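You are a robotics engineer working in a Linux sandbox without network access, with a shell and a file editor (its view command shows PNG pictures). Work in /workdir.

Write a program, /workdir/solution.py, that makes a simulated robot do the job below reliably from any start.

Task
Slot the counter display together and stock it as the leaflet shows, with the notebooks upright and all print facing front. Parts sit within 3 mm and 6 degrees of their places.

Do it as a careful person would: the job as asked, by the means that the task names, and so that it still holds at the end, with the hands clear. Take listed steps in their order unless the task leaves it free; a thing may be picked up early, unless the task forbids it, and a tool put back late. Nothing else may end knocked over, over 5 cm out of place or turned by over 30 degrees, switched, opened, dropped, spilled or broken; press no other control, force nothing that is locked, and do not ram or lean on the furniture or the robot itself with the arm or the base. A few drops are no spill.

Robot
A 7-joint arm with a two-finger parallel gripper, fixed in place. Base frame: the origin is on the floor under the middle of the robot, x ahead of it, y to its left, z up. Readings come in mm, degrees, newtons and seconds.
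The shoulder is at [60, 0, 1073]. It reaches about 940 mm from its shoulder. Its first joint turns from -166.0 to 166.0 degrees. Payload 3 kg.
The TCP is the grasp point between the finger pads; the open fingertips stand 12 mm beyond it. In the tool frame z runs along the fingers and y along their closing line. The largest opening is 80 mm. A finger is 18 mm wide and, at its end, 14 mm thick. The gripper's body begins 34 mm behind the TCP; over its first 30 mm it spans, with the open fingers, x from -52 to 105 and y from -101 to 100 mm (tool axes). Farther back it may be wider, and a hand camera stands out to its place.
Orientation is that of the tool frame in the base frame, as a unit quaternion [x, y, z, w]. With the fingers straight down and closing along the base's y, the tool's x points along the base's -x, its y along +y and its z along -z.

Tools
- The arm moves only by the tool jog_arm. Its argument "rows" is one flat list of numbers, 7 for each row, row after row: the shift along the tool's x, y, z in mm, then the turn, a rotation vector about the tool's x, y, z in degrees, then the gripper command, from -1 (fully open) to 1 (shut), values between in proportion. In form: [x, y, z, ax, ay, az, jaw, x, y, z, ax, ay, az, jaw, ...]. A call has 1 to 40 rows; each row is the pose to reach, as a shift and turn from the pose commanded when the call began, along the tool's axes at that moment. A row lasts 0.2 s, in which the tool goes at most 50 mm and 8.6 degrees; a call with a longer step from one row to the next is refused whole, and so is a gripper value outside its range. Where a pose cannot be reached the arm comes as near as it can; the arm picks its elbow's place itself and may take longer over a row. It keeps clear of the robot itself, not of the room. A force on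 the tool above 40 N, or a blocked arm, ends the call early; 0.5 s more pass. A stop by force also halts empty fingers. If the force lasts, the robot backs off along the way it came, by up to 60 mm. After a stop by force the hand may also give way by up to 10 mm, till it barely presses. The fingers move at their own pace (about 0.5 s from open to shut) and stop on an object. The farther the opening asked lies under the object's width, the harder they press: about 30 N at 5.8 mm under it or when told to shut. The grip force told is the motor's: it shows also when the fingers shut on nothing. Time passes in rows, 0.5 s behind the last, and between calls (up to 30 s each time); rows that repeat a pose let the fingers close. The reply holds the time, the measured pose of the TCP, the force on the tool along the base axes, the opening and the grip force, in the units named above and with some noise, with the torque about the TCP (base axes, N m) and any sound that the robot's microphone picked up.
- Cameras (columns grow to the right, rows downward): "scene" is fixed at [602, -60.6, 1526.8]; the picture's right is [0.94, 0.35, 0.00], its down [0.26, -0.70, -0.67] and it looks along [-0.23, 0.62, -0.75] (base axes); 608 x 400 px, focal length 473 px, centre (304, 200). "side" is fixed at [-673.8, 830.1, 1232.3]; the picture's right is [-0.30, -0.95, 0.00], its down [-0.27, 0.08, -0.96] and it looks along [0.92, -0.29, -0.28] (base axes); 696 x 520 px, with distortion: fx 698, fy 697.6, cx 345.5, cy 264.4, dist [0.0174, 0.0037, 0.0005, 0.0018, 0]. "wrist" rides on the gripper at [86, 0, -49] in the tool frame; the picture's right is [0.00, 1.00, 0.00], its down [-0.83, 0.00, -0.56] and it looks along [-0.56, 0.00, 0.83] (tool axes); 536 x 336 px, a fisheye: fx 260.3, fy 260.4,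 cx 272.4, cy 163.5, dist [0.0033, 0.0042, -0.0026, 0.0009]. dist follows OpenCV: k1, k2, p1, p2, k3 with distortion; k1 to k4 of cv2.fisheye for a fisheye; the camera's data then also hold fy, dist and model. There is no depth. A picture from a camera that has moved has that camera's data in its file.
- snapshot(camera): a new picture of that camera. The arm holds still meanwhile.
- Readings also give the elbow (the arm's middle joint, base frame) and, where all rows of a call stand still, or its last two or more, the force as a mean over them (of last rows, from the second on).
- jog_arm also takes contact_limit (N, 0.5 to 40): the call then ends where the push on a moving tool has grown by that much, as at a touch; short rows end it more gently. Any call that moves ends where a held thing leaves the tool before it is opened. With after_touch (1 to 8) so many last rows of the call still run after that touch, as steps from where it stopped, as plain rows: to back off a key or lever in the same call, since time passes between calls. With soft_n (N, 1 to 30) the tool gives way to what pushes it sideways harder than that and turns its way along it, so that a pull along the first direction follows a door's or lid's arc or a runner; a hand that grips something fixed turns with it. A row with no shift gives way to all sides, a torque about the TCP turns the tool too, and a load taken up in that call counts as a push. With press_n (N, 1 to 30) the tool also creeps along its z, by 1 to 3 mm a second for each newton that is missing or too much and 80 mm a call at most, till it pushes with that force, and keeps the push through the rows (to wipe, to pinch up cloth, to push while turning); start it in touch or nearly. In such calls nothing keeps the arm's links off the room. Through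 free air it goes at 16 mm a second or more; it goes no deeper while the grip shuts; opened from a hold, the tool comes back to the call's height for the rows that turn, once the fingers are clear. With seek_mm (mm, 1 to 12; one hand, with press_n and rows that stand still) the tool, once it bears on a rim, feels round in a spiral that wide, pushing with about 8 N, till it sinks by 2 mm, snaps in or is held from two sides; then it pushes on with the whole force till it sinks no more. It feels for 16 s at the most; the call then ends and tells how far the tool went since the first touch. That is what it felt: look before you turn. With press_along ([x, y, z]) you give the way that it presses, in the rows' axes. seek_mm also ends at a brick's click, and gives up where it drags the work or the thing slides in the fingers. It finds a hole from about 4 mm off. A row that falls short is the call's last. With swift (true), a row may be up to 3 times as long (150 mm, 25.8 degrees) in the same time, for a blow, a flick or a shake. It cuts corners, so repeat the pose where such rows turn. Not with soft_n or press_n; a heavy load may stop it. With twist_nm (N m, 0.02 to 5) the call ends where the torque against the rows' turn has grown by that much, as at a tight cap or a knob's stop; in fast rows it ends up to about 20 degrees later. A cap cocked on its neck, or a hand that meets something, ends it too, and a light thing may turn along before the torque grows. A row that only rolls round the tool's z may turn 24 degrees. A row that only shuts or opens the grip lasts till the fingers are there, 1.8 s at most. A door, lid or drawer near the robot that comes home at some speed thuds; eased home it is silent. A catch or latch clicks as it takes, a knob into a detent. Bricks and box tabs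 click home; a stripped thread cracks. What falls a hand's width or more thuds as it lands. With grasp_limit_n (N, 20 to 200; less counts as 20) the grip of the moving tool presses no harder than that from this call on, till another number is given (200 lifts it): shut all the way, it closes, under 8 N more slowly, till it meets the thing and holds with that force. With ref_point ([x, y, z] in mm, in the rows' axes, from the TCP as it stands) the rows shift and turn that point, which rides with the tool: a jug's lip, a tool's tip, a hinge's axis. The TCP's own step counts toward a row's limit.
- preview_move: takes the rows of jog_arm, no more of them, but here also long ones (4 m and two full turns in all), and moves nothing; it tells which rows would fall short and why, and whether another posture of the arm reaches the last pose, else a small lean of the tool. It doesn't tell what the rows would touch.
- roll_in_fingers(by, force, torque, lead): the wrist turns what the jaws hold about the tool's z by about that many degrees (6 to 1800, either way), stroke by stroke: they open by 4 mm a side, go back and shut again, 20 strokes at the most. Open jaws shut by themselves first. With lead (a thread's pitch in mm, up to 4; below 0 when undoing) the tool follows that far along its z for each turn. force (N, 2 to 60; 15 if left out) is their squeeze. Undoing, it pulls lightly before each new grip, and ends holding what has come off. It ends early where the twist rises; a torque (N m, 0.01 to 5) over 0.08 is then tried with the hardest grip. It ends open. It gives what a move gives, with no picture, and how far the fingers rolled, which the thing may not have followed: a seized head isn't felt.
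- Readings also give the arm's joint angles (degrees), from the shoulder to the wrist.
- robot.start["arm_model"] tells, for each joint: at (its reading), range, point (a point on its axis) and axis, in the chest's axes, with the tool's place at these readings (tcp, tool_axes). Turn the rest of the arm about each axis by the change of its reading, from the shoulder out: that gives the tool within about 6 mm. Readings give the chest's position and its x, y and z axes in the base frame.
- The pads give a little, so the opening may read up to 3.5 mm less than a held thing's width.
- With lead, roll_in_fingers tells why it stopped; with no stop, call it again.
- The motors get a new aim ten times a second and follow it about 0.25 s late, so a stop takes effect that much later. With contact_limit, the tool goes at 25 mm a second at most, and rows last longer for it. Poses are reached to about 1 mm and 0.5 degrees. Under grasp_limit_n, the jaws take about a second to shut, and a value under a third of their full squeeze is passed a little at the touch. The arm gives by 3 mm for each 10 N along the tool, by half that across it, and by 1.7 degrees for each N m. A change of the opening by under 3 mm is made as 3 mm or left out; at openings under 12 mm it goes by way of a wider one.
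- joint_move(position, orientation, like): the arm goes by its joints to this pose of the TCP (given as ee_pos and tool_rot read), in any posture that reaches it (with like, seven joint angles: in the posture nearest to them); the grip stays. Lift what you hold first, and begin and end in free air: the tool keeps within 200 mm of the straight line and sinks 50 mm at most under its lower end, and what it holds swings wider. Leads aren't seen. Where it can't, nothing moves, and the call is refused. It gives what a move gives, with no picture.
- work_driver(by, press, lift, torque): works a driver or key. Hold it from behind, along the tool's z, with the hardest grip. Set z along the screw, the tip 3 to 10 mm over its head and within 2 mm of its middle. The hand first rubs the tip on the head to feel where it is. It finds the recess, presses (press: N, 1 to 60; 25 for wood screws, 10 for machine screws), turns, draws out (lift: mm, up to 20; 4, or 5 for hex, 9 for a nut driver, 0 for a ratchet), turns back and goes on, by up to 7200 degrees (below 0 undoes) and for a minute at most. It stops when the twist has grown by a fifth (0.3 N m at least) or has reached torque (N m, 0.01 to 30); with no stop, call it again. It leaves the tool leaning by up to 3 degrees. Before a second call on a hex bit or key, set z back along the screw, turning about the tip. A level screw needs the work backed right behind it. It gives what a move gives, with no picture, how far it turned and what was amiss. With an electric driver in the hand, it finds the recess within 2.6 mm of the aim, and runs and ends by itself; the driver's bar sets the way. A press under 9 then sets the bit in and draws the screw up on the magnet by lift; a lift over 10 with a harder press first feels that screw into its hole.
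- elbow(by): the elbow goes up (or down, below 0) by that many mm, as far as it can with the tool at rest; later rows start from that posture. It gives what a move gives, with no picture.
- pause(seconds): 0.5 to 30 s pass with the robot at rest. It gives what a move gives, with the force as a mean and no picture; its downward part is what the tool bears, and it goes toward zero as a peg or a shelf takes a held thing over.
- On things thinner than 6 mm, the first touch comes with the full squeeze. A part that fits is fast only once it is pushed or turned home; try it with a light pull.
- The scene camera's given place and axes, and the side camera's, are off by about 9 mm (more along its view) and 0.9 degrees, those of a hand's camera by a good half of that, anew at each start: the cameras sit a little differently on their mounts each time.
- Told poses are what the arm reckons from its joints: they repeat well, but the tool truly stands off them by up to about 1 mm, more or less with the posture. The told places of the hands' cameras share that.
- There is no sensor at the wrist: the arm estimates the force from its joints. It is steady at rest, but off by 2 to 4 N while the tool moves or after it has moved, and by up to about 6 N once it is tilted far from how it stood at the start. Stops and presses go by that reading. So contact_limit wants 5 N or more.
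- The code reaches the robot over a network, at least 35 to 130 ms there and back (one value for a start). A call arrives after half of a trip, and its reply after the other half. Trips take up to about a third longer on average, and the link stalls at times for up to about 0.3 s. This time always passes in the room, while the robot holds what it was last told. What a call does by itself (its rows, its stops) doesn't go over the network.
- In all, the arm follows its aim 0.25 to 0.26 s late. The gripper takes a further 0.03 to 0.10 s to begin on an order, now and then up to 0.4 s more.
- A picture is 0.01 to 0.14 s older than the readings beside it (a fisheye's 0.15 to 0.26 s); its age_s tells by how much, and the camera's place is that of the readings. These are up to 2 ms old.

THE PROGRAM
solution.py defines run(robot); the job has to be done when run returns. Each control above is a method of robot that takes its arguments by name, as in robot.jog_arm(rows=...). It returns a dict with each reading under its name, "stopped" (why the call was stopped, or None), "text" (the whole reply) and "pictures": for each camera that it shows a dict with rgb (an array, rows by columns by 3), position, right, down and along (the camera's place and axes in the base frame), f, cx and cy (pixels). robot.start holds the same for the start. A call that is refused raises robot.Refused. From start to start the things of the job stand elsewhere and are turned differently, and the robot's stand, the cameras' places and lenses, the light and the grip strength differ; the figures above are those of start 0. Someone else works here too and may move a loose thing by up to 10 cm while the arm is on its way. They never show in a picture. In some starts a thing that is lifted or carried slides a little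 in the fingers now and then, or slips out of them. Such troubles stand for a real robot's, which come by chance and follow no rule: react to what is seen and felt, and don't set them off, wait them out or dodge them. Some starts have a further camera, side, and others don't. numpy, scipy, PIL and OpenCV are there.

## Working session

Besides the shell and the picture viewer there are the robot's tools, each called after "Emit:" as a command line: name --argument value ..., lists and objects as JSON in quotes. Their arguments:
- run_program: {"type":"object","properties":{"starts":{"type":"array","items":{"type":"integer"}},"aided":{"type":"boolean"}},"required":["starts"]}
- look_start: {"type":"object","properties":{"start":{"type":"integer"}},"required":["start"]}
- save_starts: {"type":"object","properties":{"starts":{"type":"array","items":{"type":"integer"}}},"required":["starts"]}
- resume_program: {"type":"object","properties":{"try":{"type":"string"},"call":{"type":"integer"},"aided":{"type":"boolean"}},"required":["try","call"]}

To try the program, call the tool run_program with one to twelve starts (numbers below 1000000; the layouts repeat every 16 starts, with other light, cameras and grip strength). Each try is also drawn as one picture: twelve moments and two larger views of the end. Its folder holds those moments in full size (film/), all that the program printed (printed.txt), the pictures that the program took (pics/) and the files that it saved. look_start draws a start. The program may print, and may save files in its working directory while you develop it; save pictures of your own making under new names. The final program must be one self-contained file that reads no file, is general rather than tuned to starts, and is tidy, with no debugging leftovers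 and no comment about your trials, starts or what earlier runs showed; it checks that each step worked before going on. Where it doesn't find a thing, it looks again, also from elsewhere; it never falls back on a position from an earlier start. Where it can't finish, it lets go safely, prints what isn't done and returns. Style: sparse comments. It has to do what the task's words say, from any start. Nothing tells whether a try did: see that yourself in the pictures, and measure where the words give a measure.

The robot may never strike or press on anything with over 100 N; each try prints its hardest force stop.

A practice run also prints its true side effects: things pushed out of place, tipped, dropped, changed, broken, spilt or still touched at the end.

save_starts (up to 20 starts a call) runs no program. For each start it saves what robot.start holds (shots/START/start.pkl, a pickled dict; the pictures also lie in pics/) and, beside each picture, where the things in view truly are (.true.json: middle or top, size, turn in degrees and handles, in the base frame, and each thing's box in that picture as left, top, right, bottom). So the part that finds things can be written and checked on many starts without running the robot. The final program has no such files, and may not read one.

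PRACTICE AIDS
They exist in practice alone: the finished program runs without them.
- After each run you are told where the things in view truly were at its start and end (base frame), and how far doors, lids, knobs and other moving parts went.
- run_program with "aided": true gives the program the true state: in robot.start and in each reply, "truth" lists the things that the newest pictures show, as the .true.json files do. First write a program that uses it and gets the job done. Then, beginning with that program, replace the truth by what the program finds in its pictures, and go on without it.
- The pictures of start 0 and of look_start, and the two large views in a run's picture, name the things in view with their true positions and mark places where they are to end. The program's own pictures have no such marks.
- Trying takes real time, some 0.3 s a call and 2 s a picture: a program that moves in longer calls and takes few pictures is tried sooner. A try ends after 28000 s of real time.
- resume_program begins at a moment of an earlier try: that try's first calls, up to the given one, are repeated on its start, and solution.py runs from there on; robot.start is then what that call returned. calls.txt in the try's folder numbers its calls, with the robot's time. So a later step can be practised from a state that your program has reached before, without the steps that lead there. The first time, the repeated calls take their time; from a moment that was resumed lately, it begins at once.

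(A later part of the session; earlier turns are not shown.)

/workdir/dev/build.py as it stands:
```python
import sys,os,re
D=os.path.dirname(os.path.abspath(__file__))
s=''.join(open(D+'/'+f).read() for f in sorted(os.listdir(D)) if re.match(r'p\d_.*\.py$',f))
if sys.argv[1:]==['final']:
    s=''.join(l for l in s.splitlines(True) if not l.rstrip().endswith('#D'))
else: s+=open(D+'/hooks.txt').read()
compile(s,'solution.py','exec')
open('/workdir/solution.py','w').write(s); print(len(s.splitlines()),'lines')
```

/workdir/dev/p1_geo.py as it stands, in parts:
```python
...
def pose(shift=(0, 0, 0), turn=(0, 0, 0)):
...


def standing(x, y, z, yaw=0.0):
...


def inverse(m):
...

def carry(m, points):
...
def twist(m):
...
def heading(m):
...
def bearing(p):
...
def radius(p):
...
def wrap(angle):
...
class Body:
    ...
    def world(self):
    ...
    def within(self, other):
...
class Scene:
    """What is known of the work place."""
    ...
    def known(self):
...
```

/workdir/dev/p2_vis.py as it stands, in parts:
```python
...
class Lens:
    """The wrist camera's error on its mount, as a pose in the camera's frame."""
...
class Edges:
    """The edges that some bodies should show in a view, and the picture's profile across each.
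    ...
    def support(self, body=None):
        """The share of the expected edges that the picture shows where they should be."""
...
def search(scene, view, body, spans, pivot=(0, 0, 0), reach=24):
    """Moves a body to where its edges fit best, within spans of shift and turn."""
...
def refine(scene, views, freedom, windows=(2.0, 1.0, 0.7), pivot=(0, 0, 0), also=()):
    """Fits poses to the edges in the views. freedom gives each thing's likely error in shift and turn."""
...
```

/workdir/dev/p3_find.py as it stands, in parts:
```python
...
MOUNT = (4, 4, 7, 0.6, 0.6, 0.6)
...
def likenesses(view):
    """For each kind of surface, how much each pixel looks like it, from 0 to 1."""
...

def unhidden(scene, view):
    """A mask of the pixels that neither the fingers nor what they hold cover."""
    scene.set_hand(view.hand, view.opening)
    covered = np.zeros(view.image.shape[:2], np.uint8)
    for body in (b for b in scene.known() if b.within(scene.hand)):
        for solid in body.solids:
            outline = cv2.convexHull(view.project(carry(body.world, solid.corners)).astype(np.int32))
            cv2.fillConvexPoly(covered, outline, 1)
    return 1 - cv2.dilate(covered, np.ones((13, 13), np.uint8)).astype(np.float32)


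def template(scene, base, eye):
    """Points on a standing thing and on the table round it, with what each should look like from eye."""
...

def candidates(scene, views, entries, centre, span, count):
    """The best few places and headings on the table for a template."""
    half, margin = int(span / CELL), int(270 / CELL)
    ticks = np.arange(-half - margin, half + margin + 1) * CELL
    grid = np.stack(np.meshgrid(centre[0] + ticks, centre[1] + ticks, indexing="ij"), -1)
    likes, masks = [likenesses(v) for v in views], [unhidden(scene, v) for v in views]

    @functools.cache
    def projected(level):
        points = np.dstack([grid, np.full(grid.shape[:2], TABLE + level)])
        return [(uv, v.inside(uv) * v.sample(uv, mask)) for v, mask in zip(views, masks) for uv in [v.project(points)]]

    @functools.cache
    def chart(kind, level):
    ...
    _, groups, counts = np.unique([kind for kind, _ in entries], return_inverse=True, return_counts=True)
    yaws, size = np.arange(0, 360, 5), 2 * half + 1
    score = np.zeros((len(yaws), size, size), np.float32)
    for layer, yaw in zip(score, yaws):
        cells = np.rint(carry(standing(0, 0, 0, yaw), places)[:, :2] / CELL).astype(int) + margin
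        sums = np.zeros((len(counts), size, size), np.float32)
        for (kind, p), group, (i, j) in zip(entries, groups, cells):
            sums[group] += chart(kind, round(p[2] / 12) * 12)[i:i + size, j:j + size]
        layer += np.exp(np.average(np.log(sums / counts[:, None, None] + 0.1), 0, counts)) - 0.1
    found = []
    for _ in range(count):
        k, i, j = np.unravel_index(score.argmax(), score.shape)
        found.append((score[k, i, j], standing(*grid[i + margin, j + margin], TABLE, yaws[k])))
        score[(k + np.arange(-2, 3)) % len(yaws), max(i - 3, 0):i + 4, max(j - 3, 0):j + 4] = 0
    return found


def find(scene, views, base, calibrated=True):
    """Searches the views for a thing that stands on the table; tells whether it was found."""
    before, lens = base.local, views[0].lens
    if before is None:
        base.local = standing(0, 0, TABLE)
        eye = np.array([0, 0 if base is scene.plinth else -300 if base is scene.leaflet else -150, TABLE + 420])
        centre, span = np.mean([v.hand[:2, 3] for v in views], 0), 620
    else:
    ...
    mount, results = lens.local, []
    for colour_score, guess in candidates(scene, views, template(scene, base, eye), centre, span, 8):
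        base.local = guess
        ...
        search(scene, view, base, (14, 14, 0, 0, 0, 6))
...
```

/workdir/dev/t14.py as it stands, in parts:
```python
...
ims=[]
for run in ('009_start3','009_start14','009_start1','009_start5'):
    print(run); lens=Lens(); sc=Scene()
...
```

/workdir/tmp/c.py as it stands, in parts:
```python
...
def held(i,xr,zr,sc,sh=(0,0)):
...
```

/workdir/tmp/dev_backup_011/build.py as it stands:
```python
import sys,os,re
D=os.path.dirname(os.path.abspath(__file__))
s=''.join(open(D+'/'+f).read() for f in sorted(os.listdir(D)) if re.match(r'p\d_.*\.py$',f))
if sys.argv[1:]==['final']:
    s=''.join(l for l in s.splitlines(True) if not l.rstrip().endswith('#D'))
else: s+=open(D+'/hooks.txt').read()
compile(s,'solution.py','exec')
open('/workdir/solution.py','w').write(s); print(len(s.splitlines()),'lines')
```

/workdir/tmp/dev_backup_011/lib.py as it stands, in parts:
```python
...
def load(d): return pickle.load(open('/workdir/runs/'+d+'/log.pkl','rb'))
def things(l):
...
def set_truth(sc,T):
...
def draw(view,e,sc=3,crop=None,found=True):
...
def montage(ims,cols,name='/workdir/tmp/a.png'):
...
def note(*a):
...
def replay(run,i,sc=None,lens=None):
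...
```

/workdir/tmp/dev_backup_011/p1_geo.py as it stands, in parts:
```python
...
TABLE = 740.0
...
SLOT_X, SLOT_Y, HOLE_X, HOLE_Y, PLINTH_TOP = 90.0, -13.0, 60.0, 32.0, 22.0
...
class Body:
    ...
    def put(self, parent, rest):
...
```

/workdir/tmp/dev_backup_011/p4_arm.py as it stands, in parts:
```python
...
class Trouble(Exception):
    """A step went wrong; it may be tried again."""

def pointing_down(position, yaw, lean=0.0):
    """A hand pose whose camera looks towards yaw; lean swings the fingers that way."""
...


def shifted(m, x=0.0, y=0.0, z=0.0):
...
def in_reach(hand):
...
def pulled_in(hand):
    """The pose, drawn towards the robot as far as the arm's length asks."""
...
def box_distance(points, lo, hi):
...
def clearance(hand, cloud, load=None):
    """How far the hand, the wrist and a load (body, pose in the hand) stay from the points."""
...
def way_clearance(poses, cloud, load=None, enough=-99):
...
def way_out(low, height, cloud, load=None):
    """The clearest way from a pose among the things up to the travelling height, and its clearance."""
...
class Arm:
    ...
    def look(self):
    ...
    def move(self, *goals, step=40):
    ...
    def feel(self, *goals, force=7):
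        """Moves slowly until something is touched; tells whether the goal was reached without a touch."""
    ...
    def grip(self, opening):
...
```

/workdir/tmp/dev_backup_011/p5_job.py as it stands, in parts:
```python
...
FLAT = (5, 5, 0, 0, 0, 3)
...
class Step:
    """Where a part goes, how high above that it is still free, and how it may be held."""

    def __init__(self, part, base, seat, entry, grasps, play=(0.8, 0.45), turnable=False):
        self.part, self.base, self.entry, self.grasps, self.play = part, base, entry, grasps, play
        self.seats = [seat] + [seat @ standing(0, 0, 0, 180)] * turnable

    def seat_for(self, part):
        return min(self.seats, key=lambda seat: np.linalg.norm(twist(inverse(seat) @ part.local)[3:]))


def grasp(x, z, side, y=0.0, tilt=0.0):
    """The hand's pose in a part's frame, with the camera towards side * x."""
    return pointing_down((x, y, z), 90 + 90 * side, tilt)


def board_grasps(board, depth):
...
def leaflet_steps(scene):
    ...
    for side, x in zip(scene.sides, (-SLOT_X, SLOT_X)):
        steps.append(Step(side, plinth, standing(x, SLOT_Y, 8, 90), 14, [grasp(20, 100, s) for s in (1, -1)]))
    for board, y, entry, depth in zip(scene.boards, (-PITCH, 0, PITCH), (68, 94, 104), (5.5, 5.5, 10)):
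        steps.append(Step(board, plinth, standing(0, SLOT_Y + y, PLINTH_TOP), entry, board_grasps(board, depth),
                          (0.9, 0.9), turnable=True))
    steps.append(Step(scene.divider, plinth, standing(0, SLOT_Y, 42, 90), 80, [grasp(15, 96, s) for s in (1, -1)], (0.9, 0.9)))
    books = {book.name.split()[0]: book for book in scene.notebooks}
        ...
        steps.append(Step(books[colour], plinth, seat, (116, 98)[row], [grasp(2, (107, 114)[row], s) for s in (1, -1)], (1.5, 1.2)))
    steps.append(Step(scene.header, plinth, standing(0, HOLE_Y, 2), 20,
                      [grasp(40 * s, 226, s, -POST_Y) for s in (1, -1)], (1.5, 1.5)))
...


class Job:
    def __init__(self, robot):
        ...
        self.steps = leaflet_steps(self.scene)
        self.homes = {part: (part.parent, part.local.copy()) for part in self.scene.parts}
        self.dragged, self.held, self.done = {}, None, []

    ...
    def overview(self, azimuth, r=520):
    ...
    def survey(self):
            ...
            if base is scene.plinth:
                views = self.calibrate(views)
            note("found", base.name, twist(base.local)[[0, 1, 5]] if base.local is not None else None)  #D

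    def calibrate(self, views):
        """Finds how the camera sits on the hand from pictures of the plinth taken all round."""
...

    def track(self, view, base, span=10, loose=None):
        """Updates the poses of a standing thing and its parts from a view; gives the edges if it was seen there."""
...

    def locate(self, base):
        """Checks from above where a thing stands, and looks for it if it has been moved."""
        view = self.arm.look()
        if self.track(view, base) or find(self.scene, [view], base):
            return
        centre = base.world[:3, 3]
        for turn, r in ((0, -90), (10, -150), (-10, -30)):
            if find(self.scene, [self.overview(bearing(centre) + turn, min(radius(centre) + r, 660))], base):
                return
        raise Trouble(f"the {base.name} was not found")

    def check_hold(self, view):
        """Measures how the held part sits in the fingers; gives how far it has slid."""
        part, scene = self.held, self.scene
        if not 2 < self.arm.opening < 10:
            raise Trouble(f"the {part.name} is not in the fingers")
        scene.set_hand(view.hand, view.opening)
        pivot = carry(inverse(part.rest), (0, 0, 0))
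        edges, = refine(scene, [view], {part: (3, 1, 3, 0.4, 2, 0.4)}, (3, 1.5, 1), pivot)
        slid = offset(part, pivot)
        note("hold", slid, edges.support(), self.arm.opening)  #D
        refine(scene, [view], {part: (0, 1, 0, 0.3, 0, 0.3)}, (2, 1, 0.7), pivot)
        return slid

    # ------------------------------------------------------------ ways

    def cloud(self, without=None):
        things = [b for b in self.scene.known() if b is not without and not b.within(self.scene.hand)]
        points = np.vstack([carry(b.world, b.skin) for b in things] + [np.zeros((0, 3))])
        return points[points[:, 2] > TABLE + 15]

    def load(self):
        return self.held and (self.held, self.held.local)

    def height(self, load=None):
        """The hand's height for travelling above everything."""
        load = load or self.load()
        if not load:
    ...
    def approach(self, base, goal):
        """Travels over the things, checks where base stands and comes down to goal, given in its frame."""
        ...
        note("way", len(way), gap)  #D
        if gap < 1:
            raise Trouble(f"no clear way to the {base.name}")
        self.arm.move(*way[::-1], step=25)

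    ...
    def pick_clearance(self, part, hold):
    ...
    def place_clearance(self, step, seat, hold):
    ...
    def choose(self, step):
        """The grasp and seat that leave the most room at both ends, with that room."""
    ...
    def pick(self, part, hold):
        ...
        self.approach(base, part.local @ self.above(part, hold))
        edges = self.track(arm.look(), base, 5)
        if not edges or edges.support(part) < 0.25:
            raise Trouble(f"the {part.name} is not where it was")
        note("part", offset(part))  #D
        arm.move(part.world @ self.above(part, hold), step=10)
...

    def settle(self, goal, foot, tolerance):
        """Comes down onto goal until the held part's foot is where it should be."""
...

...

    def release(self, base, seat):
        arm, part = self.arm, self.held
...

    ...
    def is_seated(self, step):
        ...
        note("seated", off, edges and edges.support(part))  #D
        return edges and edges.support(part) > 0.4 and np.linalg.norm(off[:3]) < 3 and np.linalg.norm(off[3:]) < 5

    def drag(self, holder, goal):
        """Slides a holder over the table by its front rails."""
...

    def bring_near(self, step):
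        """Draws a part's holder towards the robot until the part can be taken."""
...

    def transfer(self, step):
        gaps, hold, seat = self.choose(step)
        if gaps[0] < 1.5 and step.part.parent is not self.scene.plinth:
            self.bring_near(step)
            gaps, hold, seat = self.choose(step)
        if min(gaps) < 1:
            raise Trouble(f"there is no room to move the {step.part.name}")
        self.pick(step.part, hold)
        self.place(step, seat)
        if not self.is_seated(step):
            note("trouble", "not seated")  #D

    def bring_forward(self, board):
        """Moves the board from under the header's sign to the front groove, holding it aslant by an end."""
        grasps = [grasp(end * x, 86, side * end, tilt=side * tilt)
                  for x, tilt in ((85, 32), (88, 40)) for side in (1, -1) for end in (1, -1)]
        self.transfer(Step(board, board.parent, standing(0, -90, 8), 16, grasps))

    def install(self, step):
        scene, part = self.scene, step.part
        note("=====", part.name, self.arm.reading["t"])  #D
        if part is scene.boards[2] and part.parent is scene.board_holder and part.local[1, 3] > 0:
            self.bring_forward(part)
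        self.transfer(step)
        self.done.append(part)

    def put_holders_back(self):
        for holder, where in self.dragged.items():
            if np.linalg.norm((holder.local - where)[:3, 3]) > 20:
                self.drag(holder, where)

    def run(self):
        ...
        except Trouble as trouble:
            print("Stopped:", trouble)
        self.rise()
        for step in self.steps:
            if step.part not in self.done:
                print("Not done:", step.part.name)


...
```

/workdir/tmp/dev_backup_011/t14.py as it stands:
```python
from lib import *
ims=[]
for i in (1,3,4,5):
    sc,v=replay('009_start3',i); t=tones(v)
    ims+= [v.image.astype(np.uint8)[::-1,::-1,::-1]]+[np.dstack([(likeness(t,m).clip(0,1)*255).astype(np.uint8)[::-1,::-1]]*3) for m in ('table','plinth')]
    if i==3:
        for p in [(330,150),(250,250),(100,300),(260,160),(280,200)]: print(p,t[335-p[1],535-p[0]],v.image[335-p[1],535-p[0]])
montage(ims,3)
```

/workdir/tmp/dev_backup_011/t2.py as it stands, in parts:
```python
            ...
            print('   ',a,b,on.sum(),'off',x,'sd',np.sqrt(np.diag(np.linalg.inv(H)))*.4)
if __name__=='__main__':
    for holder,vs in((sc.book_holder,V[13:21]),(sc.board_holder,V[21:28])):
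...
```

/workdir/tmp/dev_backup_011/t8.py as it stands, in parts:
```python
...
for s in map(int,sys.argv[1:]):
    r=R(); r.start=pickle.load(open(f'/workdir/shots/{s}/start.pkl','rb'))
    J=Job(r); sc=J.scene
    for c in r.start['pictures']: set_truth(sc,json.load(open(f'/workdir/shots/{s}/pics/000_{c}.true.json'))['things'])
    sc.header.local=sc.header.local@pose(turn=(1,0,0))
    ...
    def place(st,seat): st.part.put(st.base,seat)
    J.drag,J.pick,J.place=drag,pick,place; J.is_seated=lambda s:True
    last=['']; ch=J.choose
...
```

```bash
cd /workdir/dev; cat > t15.py <<'EOF'
from lib import *
run='009_start3'; lens=Lens(); sc=Scene(); V=[]
for i in range(7):
    v=replay(run,i)[1]; v.lens=lens; V.append(v)
lens.local=pose((-4.01,-1.71,-5.42),(-0.3,-0.44,-0.23))
set_truth(sc,things(dict(truth=V[0].truth)))
print([ (t['name'],t['centre'],t['yaw']) for t in things(dict(truth=V[0].truth)) if 'leaf' in t['name']])
b=sc.leaflet; b.local=standing(0,0,TABLE); en=template(sc,b,np.array([0,-300,TABLE+420])); ims=[]
for s,g in candidates(sc,V[:3],en,np.mean([v.hand[:2,3] for v in V[:3]],0),620,8): print(b.name,round(s,2),twist(g)[[0,1,5]])
from collections import Counter; print(Counter(k for k,_ in en))
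for v in (V[0],V[1],V[4]):
    L=likenesses(v); ims.append(np.dstack([(L['paper'].clip(0,1)*255).astype(np.uint8)[::-1,::-1]]*3))
    b.local=g; ims.append(draw(v,Edges(sc,v,[b],3),1))
montage(ims,2)
EOF
python t15.py
```

```text
[]
leaflet 0.58 [ 556.26  699.67 -125.  ]
leaflet 0.57 [ 580.26  687.67 -140.  ]
leaflet 0.56 [ 526.26  657.67 -120.  ]
leaflet 0.55 [ 622.26  795.67 -135.  ]
leaflet 0.55 [736.26 525.67  40.  ]
leaflet 0.55 [ 556.26  669.67 -145.  ]
leaflet 0.55 [646.26 597.67 -45.  ]
leaflet 0.55 [724.26 549.67  50.  ]
Counter({np.str_('paper'): 95, np.str_('table'): 35})
```

View /workdir/tmp/a.png

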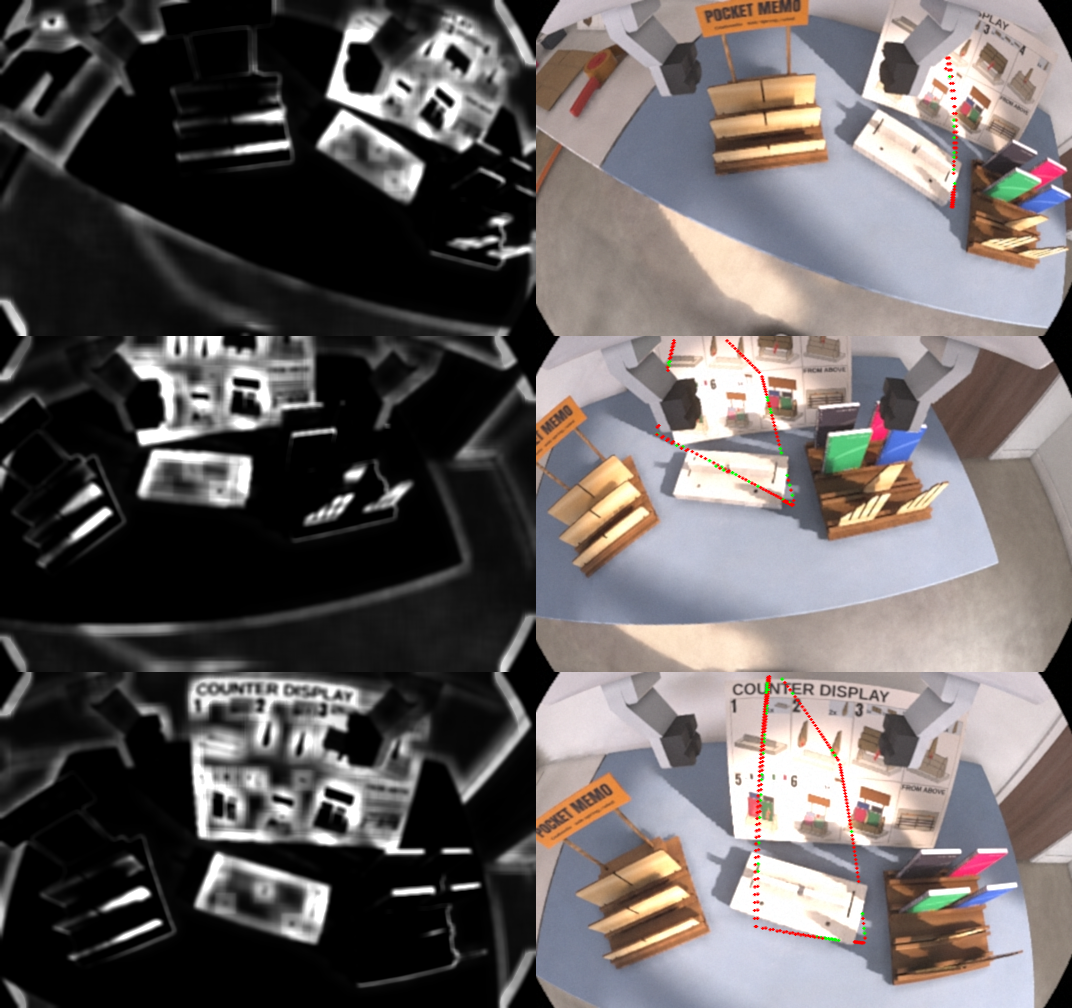

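```bash
cd /workdir/dev; python - <<'EOF'
s=open('p3_find.py').read()
s=s.replace('''def unhidden(scene, view):
    """A mask of the pixels that neither the fingers nor what they hold cover."""''','''def unhidden(scene, view, base):
    """A mask of the pixels where base could show."""''')
s=s.replace('''    for body in (b for b in scene.known() if b.within(scene.hand)):''','''    for body in (b for b in scene.known() if b.within(scene.hand) or b is not base is scene.leaflet):''')
s=s.replace("def candidates(scene, views, entries, centre, span, count):","def candidates(scene, views, base, entries, centre, span, count):")
s=s.replace("unhidden(scene, v) for v","unhidden(scene, v, base) for v")
s=s.replace('''counts)) - 0.1
''','''counts)) - 0.1
        if base is scene.leaflet:  # it is set up to be read from the robot's side
            layer *= np.abs(wrap(bearing(grid[margin:-margin, margin:-margin].transpose(2, 0, 1)) - yaw - 90)) < 45
''')
s=s.replace("candidates(scene, views, template","candidates(scene, views, base, template")
s=s.replace("b is not base is scene.leaflet","(base is scene.leaflet and b is not base)")
s=s.replace("np.ones((13, 13), np.uint8)","np.ones((9, 9), np.uint8)")
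open('p3_find.py','w').write(s)
EOF
python t14.py > o1.txt & python t4.py 2>&1 | cut -c1-150 | grep -v "^ *[0-9.]*$" |cut -c1-110| grep -v "holder\|plinth"; wait; grep leaf o1.txt
```

```text
006_start10
find leaflet [[0.96 0.74] [0.58 0.72] [0.96 0.71] [0.52 0.71] [0.96 0.70] [0.47 0.69] [0.21 0.69] [0.96 0.69]]
006_start4
find leaflet [[0.63 0.77] [0.92 0.77] [0.92 0.75] [0.55 0.75] [0.19 0.74] [0.73 0.73] [0.23 0.73] [0.26 0.72]]
006_start5
find leaflet [[0.94 0.77] [0.59 0.75] [0.94 0.74] [0.55 0.73] [0.65 0.73] [0.55 0.73] [0.60 0.72] [0.94 0.71]]
006_start7
find leaflet [[0.91 0.80] [0.60 0.79] [0.91 0.76] [0.58 0.76] [0.91 0.75] [0.53 0.75] [0.68 0.75] [0.66 0.74]]
006_start8
find leaflet [[0.93 0.81] [0.62 0.79] [0.51 0.77] [0.93 0.75] [0.52 0.75] [0.20 0.75] [0.25 0.75] [0.48 0.74]]
006_start9
find leaflet [[0.97 0.72] [0.58 0.70] [0.97 0.69] [0.62 0.68] [0.97 0.68] [0.60 0.67] [0.63 0.67] [0.10 0.66]]
007_start1000
find leaflet [[0.91 0.74] [0.49 0.71] [0.52 0.70] [0.17 0.69] [0.91 0.69] [0.45 0.69] [0.19 0.68] [0.24 0.67]]
007_start1001
find leaflet [[0.95 0.73] [0.59 0.72] [0.63 0.70] [0.60 0.69] [0.95 0.69] [0.63 0.68] [0.59 0.67] [0.13 0.67]]
007_start1002
find leaflet [[0.96 0.80] [0.57 0.79] [0.75 0.79] [0.96 0.76] [0.49 0.75] [0.35 0.75] [0.96 0.74] [0.10 0.74]]
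007_start1004
find leaflet [[0.93 0.76] [0.49 0.74] [0.35 0.72] [0.41 0.72] [0.15 0.72] [0.27 0.71] [0.18 0.71] [0.17 0.71]]
007_start1005
find leaflet [[0.98 0.73] [0.45 0.72] [0.98 0.70] [0.54 0.70] [0.46 0.69] [0.41 0.68] [0.56 0.67] [0.98 0.67]]
007_start1006
find leaflet [[0.97 0.82] [0.49 0.82] [0.60 0.80] [0.97 0.77] [0.45 0.77] [0.37 0.76] [0.97 0.76] [0.43 0.76]]
007_start2017
find leaflet [[0.94 0.71] [0.59 0.70] [0.66 0.70] [0.49 0.70] [0.55 0.69] [0.55 0.68] [0.17 0.68] [0.49 0.67]]
007_start2020
find leaflet [[0.93 0.82] [0.53 0.81] [0.93 0.80] [0.55 0.78] [0.93 0.77] [0.21 0.77] [0.71 0.76] [0.50 0.76]]
find leaflet [[0.61 0.59] [0.87 0.58] [0.56 0.56] [0.33 0.56] [0.62 0.56] [0.38 0.56] [0.37 0.54] [0.33 0.54]]
find leaflet [[0.84 0.61] [0.54 0.59] [0.53 0.59] [0.84 0.56] [0.53 0.56] [0.83 0.55] [0.40 0.55] [0.25 0.54]]
find leaflet [[0.94 0.77] [0.94 0.75] [0.47 0.74] [0.94 0.73] [0.20 0.73] [0.15 0.71] [0.19 0.71] [0.24 0.71]]
find leaflet [[0.87 0.79] [0.48 0.77] [0.49 0.75] [0.48 0.73] [0.88 0.73] [0.48 0.72] [0.18 0.72] [0.24 0.72]]
find leaflet [[0.94 0.80] [0.94 0.76] [0.54 0.76] [0.39 0.75] [0.53 0.74] [0.94 0.73] [0.17 0.73] [0.11 0.73]]
find leaflet [[0.96 0.81] [0.46 0.78] [0.49 0.77] [0.96 0.76] [0.53 0.75] [0.48 0.74] [0.12 0.74] [0.96 0.74]]
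find leaflet [[0.61 0.79] [0.96 0.78] [0.53 0.76] [0.59 0.76] [0.96 0.75] [0.62 0.74] [0.53 0.73] [0.53 0.73]]
find leaflet [[0.96 0.80] [0.49 0.79] [0.49 0.76] [0.45 0.76] [0.96 0.76] [0.17 0.74] [0.50 0.73] [0.21 0.73]]
```

```bash
cd /workdir/dev; python - <<'EOF'
s=open('p5_job.py').read()
def sub(a,b,new):
    global s
    i=s.index(a); j=s.index(b,i); s=s[:i]+new+s[j:]
s=s.replace('''[grasp(20, 100, s) for s in (1, -1)]))''','''
                          [grasp(20, 100, s, tilt=tilt) for tilt in (0, 20, -20, 32) for s in (1, -1)]))'''.replace('\n','\n',1)).replace("14, \n","14,\n")
s=s.replace("standing(0, HOLE_Y, 2), 20,","standing(0, HOLE_Y, 8), 14,")
s=s.replace("        self.homes = {part: (part.parent, part.local.copy()) for part in self.scene.parts}\n","")
s=s.replace("                views = self.calibrate(views)\n","                self.calibrate()\n")
sub("    def calibrate(","    def track(",'''    def calibrate(self):
        """Finds how the camera sits on the hand from pictures of the plinth and the fingers taken all round."""
        scene, arm, plinth = self.scene, self.arm, self.scene.plinth
        for _ in range(3):
            centre, shots = plinth.world[:3, 3], []
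            for turn, back, z in ((-85, 40, 310), (0, 0, 400), (85, 40, 310), (175, -20, 310)):
                yaw = bearing(centre) + turn
                arm.move(pulled_in(pointing_down(carry(standing(*centre, yaw), (-back, 0, z)), yaw, -8)))
                shots.append(arm.look())
            error = np.mean([twist(inverse(v.read @ arm.mount) @ v.told) for v in shots], 0)
            arm.mount = arm.mount @ pose(error[:3], error[3:])
            for view in shots:
                view.hand = view.told @ inverse(arm.mount)
            freedom = {plinth: FLAT, arm.lens: MOUNT}
            refine(scene, shots, freedom, (8, 6, 4, 3, 2, 1))
            sets = refine(scene, shots, freedom, (5, 4, 3, 2, 1, 0.7), also=[scene.hand])
            note("lens", twist(arm.lens.local), [(e.support(plinth), e.support(scene.hand)) for e in sets])  #D
            if min(edges.support(plinth) for edges in sets) > 0.62:
                return
            arm.lens.local = np.eye(4)
            find(scene, shots[-1:], plinth, calibrated=False)
        raise Trouble("the plinth was lost from sight")

''')
sub("    def locate(","    # ------------------------------------------------------------ ways",'''    def locate(self, base):
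        """Checks from above where a thing stands, and looks for it if it has been moved."""
        view = self.arm.look()
        if self.held:
            self.check_hold(view)
        if self.track(view, base):
            return
        note("trouble", "moved?", base.name)  #D
        if find(self.scene, [view], base):
            return
        centre = base.world[:3, 3]
        for turn, r in ((0, -90), (10, -150), (-10, -30)):
            if find(self.scene, [self.overview(bearing(centre) + turn, min(radius(centre) + r, 660))], base):
                return
        raise Trouble(f"the {base.name} was not found")

    def check_grip(self):
        if not 2 < self.arm.opening < 10:
            raise Dropped(f"the {self.held.name} has left the fingers")

    def check_hold(self, view):
        """Measures how the held part sits in the fingers, in case it has slid."""
        part, scene = self.held, self.scene
        self.check_grip()
        before, pivot = part.local, carry(inverse(part.local), (0, 0, 0))
        fits = [(Edges(scene, view, [part], 3).support() + 0.12, before)]
        for wide in (False, True):
            part.put(scene.hand, before)
            if wide:
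                search(scene, view, part, (6, 0, 14, 0, 10, 0), pivot, 40)
                part.rest = part.local
            edges, = refine(scene, [view], {part: (3, 0, 3, 0, 2, 0)}, (3, 1.5, 1), pivot)
            fits.append((edges.support() - 0.08 * wide, part.local))
        part.put(scene.hand, max(fits, key=lambda fit: fit[0])[1])
        note("slide" if part.local is not before else "hold", [(f, twist(pose(-pivot) @ inverse(before) @ m @ pose(pivot))[[0, 2, 4]]) for f, m in fits], self.arm.opening)  #D

''')
s=s.replace('''        edges = self.track(arm.look(), base, 5)
        if not edges or edges.support(part) < 0.25:
            raise Trouble(f"the {part.name} is not where it was")
''','''        if not self.track(arm.look(), base, 5):
            raise Trouble(f"the {base.name} is not where it was")
''')
sub("    def settle(","    def release(",'''    def aim(self, frame, foot):
        """The hand's pose that brings the held part's foot to a point in frame; a slight tilt is left as it is."""
        part, here = self.held, self.arm.pose
        goal = frame @ inverse(part.local)
        if np.linalg.norm(twist(inverse(goal) @ here)[3:]) < 0.55:
            goal[:3, :3] = here[:3, :3]
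        return shifted(goal, *(carry(frame, foot) - carry(goal, part.local[:3, 3])))

    def insert(self, step, seat):
        """Lowers the held part onto its seat, feeling round where it sticks; tells whether it got there."""
        arm, part, frame = self.arm, self.held, step.base.world @ seat
        across = [(0, 1), (0, -1), (0, 2), (0, -2)]
        along = [(1, 0), (-1, 0), (2, 0), (-2, 0)]
        further = [(0, 0), (1, 1), (-1, -1), (1, -1), (-1, 1), (0, 3), (0, -3)]
        centre, aside, left, lowest, start = None, np.zeros(2), [], np.inf, step.entry + 4
        while True:
            arm.feel(*[self.aim(frame, (*aside, z)) for z in (start, -4)])
            self.check_grip()
            foot = carry(inverse(frame) @ arm.pose, part.local[:3, 3])
            note("insert", aside, foot, twist(inverse(frame) @ arm.pose @ part.local)[3:], arm.reading["wrist_force"])  #D
            if foot[2] < 6:
                return True
            if foot[2] < lowest - 4:
                inside = foot[2] < step.entry - 6
                centre, lowest = np.where(inside, foot[:2], aside), foot[2]
                left = along + across + further if foot[2] < step.meshes else across + along + further
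            if not left:
                return False
            aside, start = centre + np.multiply(left.pop(0), step.play), foot[2] + 6
            arm.move(shifted(arm.pose, z=4), step=4)

    def place(self, step, seat):
        arm, part, base = self.arm, self.held, step.base
        hover = (0, 0, step.entry + 12)
        self.approach(base, seat @ pose(hover) @ inverse(part.local))
        for _ in range(3):
            for _ in range(3):
                view = arm.look()
                self.check_hold(view)
                if not self.track(view, base, 5):
                    raise Trouble(f"the {base.name} is not where it was")
                error = twist(inverse(base.world @ seat @ pose(hover)) @ part.world)
                note("hover", error)  #D
                if np.linalg.norm(error[:2]) < 2.5 and np.linalg.norm(error[3:]) < 1.5:
                    break
                arm.move(self.aim(base.world @ seat, hover), step=6)
            if self.insert(step, seat):
                return self.release(base, seat)
            arm.move(self.aim(base.world @ seat, hover), step=6)
        raise Trouble(f"the {part.name} does not go in")

''')
s=s.replace('''play=(0.8, 0.45), turnable=False):
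        self.part, self.base, self.entry, self.grasps, self.play = part, base, entry, grasps, play
''','''play=(1.2, 0.45), meshes=0, turnable=False):
        self.part, self.base, self.entry, self.grasps = part, base, entry, grasps
        self.play, self.meshes = play, meshes
''')
s=s.replace("(0.9, 0.9), turnable=True","(0.9, 0.9), 24, turnable=True").replace("for s in (1, -1)], (0.9, 0.9)))","for s in (1, -1)], (0.9, 0.9), 19))")
sub("    def seat_for(","def grasp(","\n")
s=s.replace("\n\n\n\ndef grasp(","\n\n\ndef grasp(")
s=s.replace("np.linalg.norm(off[:3]) < 3 and np.linalg.norm(off[3:]) < 5","np.linalg.norm(off[:2]) < 8 and off[2] < 3 and np.linalg.norm(off[3:]) < 6")
sub("    def transfer(","    def bring_forward(",'''    def transfer(self, step):
        if not self.held:
            gaps, hold, seat = self.choose(step)
            if gaps[0] < 1.5 and step.part.parent is not self.scene.plinth:
                self.bring_near(step)
                gaps, hold, seat = self.choose(step)
            if min(gaps) < 1:
                raise Trouble(f"there is no room to move the {step.part.name}")
            self.pick(step.part, hold)
        hold = inverse(step.part.local)
        self.place(step, max(step.seats, key=lambda seat: self.place_clearance(step, seat, hold)))
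        if not self.is_seated(step):
            note("trouble", "not seated")  #D

    def retry(self, action, *arguments):
        for tries_left in (3, 2, 1, 0):
            try:
                return action(*arguments)
            except Trouble as trouble:
                note("trouble", str(trouble))  #D
                if isinstance(trouble, Dropped) or not tries_left:
                    raise

''')
s=s.replace("self.transfer(Step(board, board.parent,","self.retry(self.transfer, Step(board, board.parent,").replace("        self.transfer(step)\n","        self.retry(self.transfer, step)\n")
s=s.replace("                self.drag(holder, where)","                self.retry(self.drag, holder, where)")
s=s.replace('''            print("Stopped:", trouble)
''','''            print("Stopped:", trouble)
            for _ in range(2):  #D
                self.arm.look()  #D
                self.robot.pause(seconds=1)  #D
            self.robot.snapshot(camera="scene")  #D
''')
open('p5_job.py','w').write(s)
s=open('p4_arm.py').read()
s=s.replace('''def pointing_down(''','''class Dropped(Trouble):
    """The held part has slipped out of the fingers."""


def pointing_down(''',1)
open('p4_arm.py','w').write(s)
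EOF
sed -n 1,50p p5_job.py; sed -i 's/J.drag,J.pick,J.place=drag,pick,place;/J.drag,J.pick,J.place=drag,pick,place; J.retry=lambda f,*a:f(*a);/; s/    def pick(p,h): out.append(\(.*\))$/    def pick(p,h): out.append(\1); p.put(sc.hand,inverse(h))/' t8.py; python t8.py 12 8 2
```

```text
# ---------------------------------------------------------------- the job

CLEAR = TABLE + 285
FLAT = (5, 5, 0, 0, 0, 3)
UNSURE = (2, 1.5, 3, 2, 1.5, 1)
IN_PLANE = np.array([1, 0, 1, 0, 1, 0])


class Step:
    """Where a part goes, how high above that it is still free, and how it may be held."""

    def __init__(self, part, base, seat, entry, grasps, play=(1.2, 0.45), meshes=0, turnable=False):
        self.part, self.base, self.entry, self.grasps = part, base, entry, grasps
        self.play, self.meshes = play, meshes
        self.seats = [seat] + [seat @ standing(0, 0, 0, 180)] * turnable


def grasp(x, z, side, y=0.0, tilt=0.0):
    """The hand's pose in a part's frame, with the camera towards side * x."""
    return pointing_down((x, y, z), 90 + 90 * side, tilt)


def board_grasps(board, depth):
    return [grasp(30 * side, board.corners[:, 2].max() - depth, side) for side in (1, -1)]


def leaflet_steps(scene):
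    plinth, steps = scene.plinth, []
    for side, x in zip(scene.sides, (-SLOT_X, SLOT_X)):
        steps.append(Step(side, plinth, standing(x, SLOT_Y, 8, 90), 14,
                          [grasp(20, 100, s, tilt=tilt) for tilt in (0, 20, -20, 32) for s in (1, -1)]))
    for board, y, entry, depth in zip(scene.boards, (-PITCH, 0, PITCH), (68, 94, 104), (5.5, 5.5, 10)):
        steps.append(Step(board, plinth, standing(0, SLOT_Y + y, PLINTH_TOP), entry, board_grasps(board, depth),
                          (0.9, 0.9), 24, turnable=True))
    steps.append(Step(scene.divider, plinth, standing(0, SLOT_Y, 42, 90), 80, [grasp(15, 96, s) for s in (1, -1)], (0.9, 0.9), 19))
    books = {book.name.split()[0]: book for book in scene.notebooks}
    for colour, x, row in (("green", 45, 0), ("red", -45, 0), ("blue", -45, 1), ("black", 45, 1)):
        seat = standing(x, SLOT_Y + PITCH * (row - 0.5), (PLINTH_TOP, 52)[row])
        steps.append(Step(books[colour], plinth, seat, (116, 98)[row], [grasp(2, (107, 114)[row], s) for s in (1, -1)], (1.5, 1.2)))
    steps.append(Step(scene.header, plinth, standing(0, HOLE_Y, 8), 14,
                      [grasp(40 * s, 226, s, -POST_Y) for s in (1, -1)], (1.5, 1.5)))
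    return steps


class Job:
    def __init__(self, robot):
        self.robot, self.arm, self.scene = robot, Arm(robot), Scene()
        self.steps = leaflet_steps(self.scene)
12 side+(12,7) !!there is no room to move the side board(12,-21) low +(2,11) medi+(2,12) tall+(1,16) tall+(13,15) divi+(3,16) gree+(13,12) red +(13,10) blue+(13,19) blac+(13,14) head+(13,7) 4s
8 side+(12,8) side+(12,8) low +(2,2) medi+(2,12) tall+(4,16) tall+(13,16) divi+(3,16) gree+(13,12) red +(13,10) blue+(13,19) blac+(13,17) head+(13,7) 5s
2 side+(12,7) side+(12,7) low +(2,11) medi+(2,12) DRAG25 tall+(1,6) tall+(13,16) divi+(3,16) gree+(13,12) red +(13,10) blue+(13,19) blac+(13,17) DRAG25 head+(13,7) 7s
```

```bash
cd /workdir/dev; cat > t16.py <<'EOF'
from lib import *
import json,lib
class R: pass
s=int(sys.argv[1])
r=R(); r.start=pickle.load(open(f'/workdir/shots/{s}/start.pkl','rb'))
J=Job(r); sc=J.scene
for c in r.start['pictures']: set_truth(sc,json.load(open(f'/workdir/shots/{s}/pics/000_{c}.true.json'))['things'])
print([twist(b.local)[[0,1,5]] for b in sc.bases[:3]], twist(inverse(sc.plinth.world)@sc.header.world))
st=J.steps[1]; J.steps[0].part.put(sc.plinth,J.steps[0].seats[0])
for x,z,t in ((20,100,0),(20,100,20),(20,100,-20),(20,100,35),(20,100,-35),(20,95,50),(20,95,-50),(20,90,65),(20,90,-65)):
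  for sd in (1,-1):
    h=grasp(x,z,sd,tilt=t); hand=st.base.world@st.seats[0]@h; cl=J.cloud(st.part)
    print(x,z,t,sd,round(J.pick_clearance(st.part,h)),round(J.place_clearance(st,st.seats[0],h)),round(clearance(hand,cl)),round(clearance(shifted(hand,z=26),cl)),in_reach(hand))
EOF
python t16.py 12; ls /workdir/shots/12/pics
```

```text
[array([557., 563., 135.]), array([692.06, 229.35, -33.  ]), array([304.35, 689.06, -57.  ])] [249.08   1.48   8.     0.     0.   168.  ]
20 100 0 1 12 -23 -23 -14 True
20 100 0 -1 12 -23 -23 -14 True
20 100 20 1 10 -27 -22 -27 True
20 100 20 -1 10 -99 -4 -3 False
20 100 -20 1 10 -99 -4 -3 False
20 100 -20 -1 10 -27 -22 -27 True
20 100 35 1 10 -17 -4 -16 True
20 100 35 -1 9 -99 1 2 False
20 100 -35 1 9 -99 1 2 False
20 100 -35 -1 10 -17 -4 -16 True
20 95 50 1 -99 -1 -1 0 True
20 95 50 -1 -99 -99 12 12 False
20 95 -50 1 -5 -99 12 12 False
20 95 -50 -1 -99 -1 -1 0 True
20 90 65 1 -99 -99 -6 10 False
20 90 65 -1 -99 -99 20 23 False
20 90 -65 1 -19 -99 23 23 False
20 90 -65 -1 -99 -6 -6 10 True
000_scene.json
000_scene.png
000_scene.true.json
000_side.json
000_side.png
000_side.true.json
000_wrist.json
000_wrist.png
000_wrist.true.json
```

View /workdir/shots/12/pics/000_scene.png

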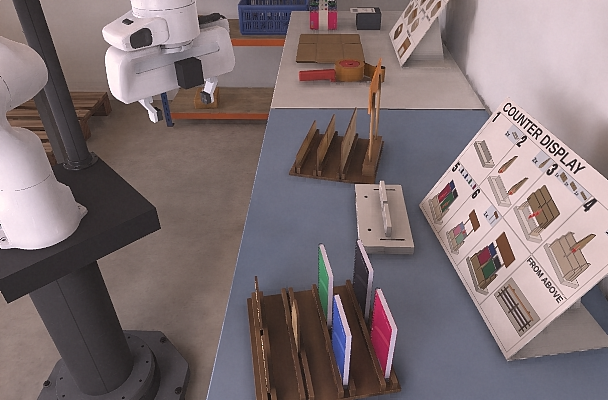

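```bash
cd /workdir/dev; python - <<'EOF'
s=open('p5_job.py').read()
def sub(a,b,new):
    global s
    i=s.index(a); j=s.index(b,i); s=s[:i]+new+s[j:]
s=s.replace('''14,
                          [grasp(20, 100, s, tilt=tilt) for tilt in (0, 20, -20, 32) for s in (1, -1)]))''','''14, [grasp(20, 100, s) for s in (1, -1)]))''')
sub("    def drag(","    def retry(",'''    def handle(self, base, goal):
        """The hold, on the plinth's riser or a holder's rails, with most room for sliding it to goal; and that room."""
        if base is self.scene.plinth:
            holds = [grasp(x * side, 42, side, -4.5) for x in (-20, 20) for side in (1, -1)]
        else:
            holds = [grasp(x, 23, side, y) for y in (-90, -35) for x in (0, -70, 70) for side in (1, -1)]
        start, gaps = base.local, np.full(len(holds), 10.0)
        for base.local in (goal, start):
            cloud = self.cloud()
            for k, hold in enumerate(holds):
                hand = base.world @ hold
                gaps[k] = min(gaps[k], way_clearance([hand, shifted(hand, z=40)], cloud, enough=0))
                if gaps[k] > 0:
                    gaps[k] = min(gaps[k], way_out(shifted(hand, z=40), self.height(), cloud)[1])
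        return holds[gaps.argmax()], gaps.max()

    def drag(self, base, goal):
        """Slides the plinth or a holder over the table."""
        arm, width = self.arm, 10 if base is self.scene.plinth else 21
        hold, gap = self.handle(base, goal)
        note("drag", base.name, (goal - base.local)[:2, 3], twist(hold), gap)  #D
        if gap < 1:
            raise Trouble(f"there is no room to move the {base.name}")
        arm.grip(width + 15)
        self.approach(base, shifted(hold, z=40))
        if not self.track(arm.look(), base, 5):
            raise Trouble(f"the {base.name} is not where it was")
        arm.move(base.world @ shifted(hold, z=26), step=10)
        try:
            if not arm.feel(base.world @ hold):
                raise Trouble(f"the fingers met something at the {base.name}")
            arm.grip(0)
            if not -4 < arm.opening - width < 2:
                raise Trouble(f"the {base.name} was missed")
            self.dragged.setdefault(base, base.local)
            hold = inverse(base.world) @ arm.pose
            arrived = arm.feel(goal @ hold, force=20)
            moved = arm.pose @ inverse(hold)
            base.local = standing(*moved[:2, 3], TABLE, heading(moved))
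            note("drag", arrived, arm.reading["wrist_force"], arm.opening)  #D
        finally:
            arm.grip(width + 15)
            arm.move(shifted(arm.pose, z=40), step=10)
        self.locate(base)

    def may_slide(self, base, goal):
        others = np.vstack([carry(b.world, b.skin) for b in self.scene.known() if not (b.within(base) or b is self.scene.hand)])
        others = others[others[:, 2] < TABLE + 140] * (1, 1, 0)
        size = base.corners.max(0) * (1, 1, 0) + (0, 0, 50)
        gaps = [box_distance(carry(inverse(base.local + (goal - base.local) * share), others) * (1, 1, 0), -size, size)
                for share in (0, 0.3, 0.6, 1)]
        return min(gaps[1:]) > min(gaps[0], 6)

    def make_room(self, step):
        """Draws the part's holder nearer, or slides something a little aside, so that the step has room."""
        scene = self.scene
        moves = list(itertools.product([step.part.parent], range(25, 146, 20), (0, 25, -25, 50, -50)))
        nudges = list(itertools.product(scene.bases[:3], (25, 45), range(0, 360, 30)))
        for base, distance, turn in moves + nudges if self.choose(step)[0][0] < 1.5 else nudges:
            start, a = base.local, np.radians(bearing(base.local[:3, 3]) + turn)
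            way = -np.array([np.cos(a), np.sin(a)])
            goal = shifted(start, *distance * way)
            if not self.may_slide(base, goal):
                continue
            base.local = shifted(goal, *-4 * way)
            free = min(self.choose(step)[0]) > 1.5
            base.local = start
            if free and self.handle(base, goal)[1] > 2:
                return self.drag(base, goal)

    def transfer(self, step):
        if not self.held:
            gaps, hold, _ = self.choose(step)
            if min(gaps) < 1.5:
                self.make_room(step)
                gaps, hold, _ = self.choose(step)
            if min(gaps) < 0:
                raise Trouble(f"there is no room to move the {step.part.name}")
            self.pick(step.part, hold)
        hold = inverse(step.part.local)
        self.place(step, max(step.seats, key=lambda seat: self.place_clearance(step, seat, hold)))
        if not self.is_seated(step):
            note("trouble", "not seated")  #D

''')
s=s.replace("            if np.linalg.norm((holder.local - where)[:3, 3]) > 20:","            if holder is not self.scene.plinth and np.linalg.norm((holder.local - where)[:3, 3]) > 20:")
s=s.replace("        if gap < 1:\n            raise Trouble(f\"no clear","        if gap < -1:\n            raise Trouble(f\"no clear")
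open('p5_job.py','w').write(s)
EOF
cat > t8.py <<'EOF'
# offline feasibility of the plan on the sixteen layouts (no leaflet)
from lib import *
import json,lib
class R: pass
def plan(J):
    sc=J.scene; out=[]
    def drag(h,g): out.append('DRAG:%s%d(%d)'%(h.name[:4],np.linalg.norm((g-h.local)[:3,3]),J.handle(h,g)[1])); J.dragged.setdefault(h,h.local); h.local=g
    def pick(p,h): out.append('%s%s'%(p.name[:4],'+' if h[0,0]>0 else '-')+last[0]); p.put(sc.hand,inverse(h))
    def place(st,seat): st.part.put(st.base,seat)
    J.drag,J.pick,J.place=drag,pick,place; J.is_seated=lambda s:True; J.retry=lambda f,*a:f(*a)
    last=['']; ch=J.choose
    def choose(st):
        o=ch(st); last[0]='(%d,%d)'%o[0]; return o
    J.choose=choose
    for st in J.steps:
        try: J.install(st)
        except Trouble as e: out.append('!!'+str(e)+last[0]); place(st,st.seats[0])
    J.put_holders_back()
    return ' '.join(out)
def job(s):
    r=R(); r.start=pickle.load(open(f'/workdir/shots/{s}/start.pkl','rb'))
    J=Job(r); sc=J.scene
    for c in r.start['pictures']: set_truth(sc,json.load(open(f'/workdir/shots/{s}/pics/000_{c}.true.json'))['things'])
    sc.header.local=sc.header.local@pose(turn=(1,0,0))
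    return J
lib.DEBUG=False
if __name__=='__main__':
  for s in map(int,sys.argv[1:]):
    t=time.time(); print(s,plan(job(s)),'%.0fs'%(time.time()-t),flush=True)
EOF
(python t8.py 0 2 3 6 > o1.txt 2>&1 & python t8.py 11 12 13 15 > o2.txt 2>&1; wait); cat o1.txt o2.txt
```

```text
0 side+(12,8) side+(12,7) low -(3,11) medi+(2,12) DRAG:boar25(10) tall+(7,16) tall+(13,16) divi+(3,16) gree+(13,12) red +(13,10) blue+(13,19) blac+(13,17) DRAG:boar44(10) head+(13,7) DRAG:boar68(10) 22s
2 side+(12,7) side+(12,7) low +(2,11) medi+(2,12) DRAG:boar25(10) tall+(1,6) tall+(13,16) divi+(3,16) gree+(13,12) red +(13,10) blue+(13,19) blac+(13,17) DRAG:boar25(10) head+(13,7) DRAG:boar49(10) 12s
3 side+(12,7) side+(12,7) low -(3,11) medi+(2,12) DRAG:boar44(10) tall+(7,16) tall+(13,16) divi+(3,16) gree-(13,12) DRAG:book45(10) red +(13,10) blue+(13,19) blac-(9,16) DRAG:boar25(10) head-(13,7) DRAG:boar70(10) DRAG:book45(10) 28s
6 side+(12,6) side+(12,8) low +(2,11) medi+(2,12) tall-(4,16) tall+(13,16) divi+(3,16) gree+(13,12) red +(13,10) blue+(13,19) blac+(13,17) DRAG:boar84(10) head+(13,7) DRAG:boar84(10) 14s
11 side+(12,8) side+(12,8) low +(2,11) medi+(2,12) tall+(4,16) tall+(13,16) divi+(3,16) gree+(13,12) DRAG:book45(10) red +(13,10) blue+(13,19) blac+(13,17) DRAG:boar24(10) head+(13,7) DRAG:book45(10) DRAG:boar24(10) 15s
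12 side+(12,7) DRAG:plin45(10) side+(12,6) low +(2,11) medi+(2,12) tall+(4,16) tall+(13,16) divi+(3,16) gree+(13,12) red +(13,10) blue+(13,19) blac+(13,17) head+(13,7) 9s
13 side+(12,7) side+(12,7) low +(2,11) medi+(2,12) tall+(4,16) tall+(13,16) divi+(3,16) gree+(13,12) red +(13,10) blue+(13,19) blac+(13,17) DRAG:boar24(10) head+(13,7) DRAG:boar24(10) 8s
15 side+(12,8) side+(12,8) low +(2,11) medi+(2,12) tall+(4,16) tall+(13,16) divi+(3,16) gree+(13,12) red +(13,10) blue+(13,19) blac+(13,17) DRAG:boar64(10) head+(13,7) DRAG:boar64(10) 10s
```

```bash
cd /workdir/dev; sed -i 's/np.linalg.norm((holder.local - where)\[:3, 3\]) > 20/np.linalg.norm((holder.local - where)[:3, 3]) > 30/' p5_job.py; python build.py
```

```text
1367 lines
```

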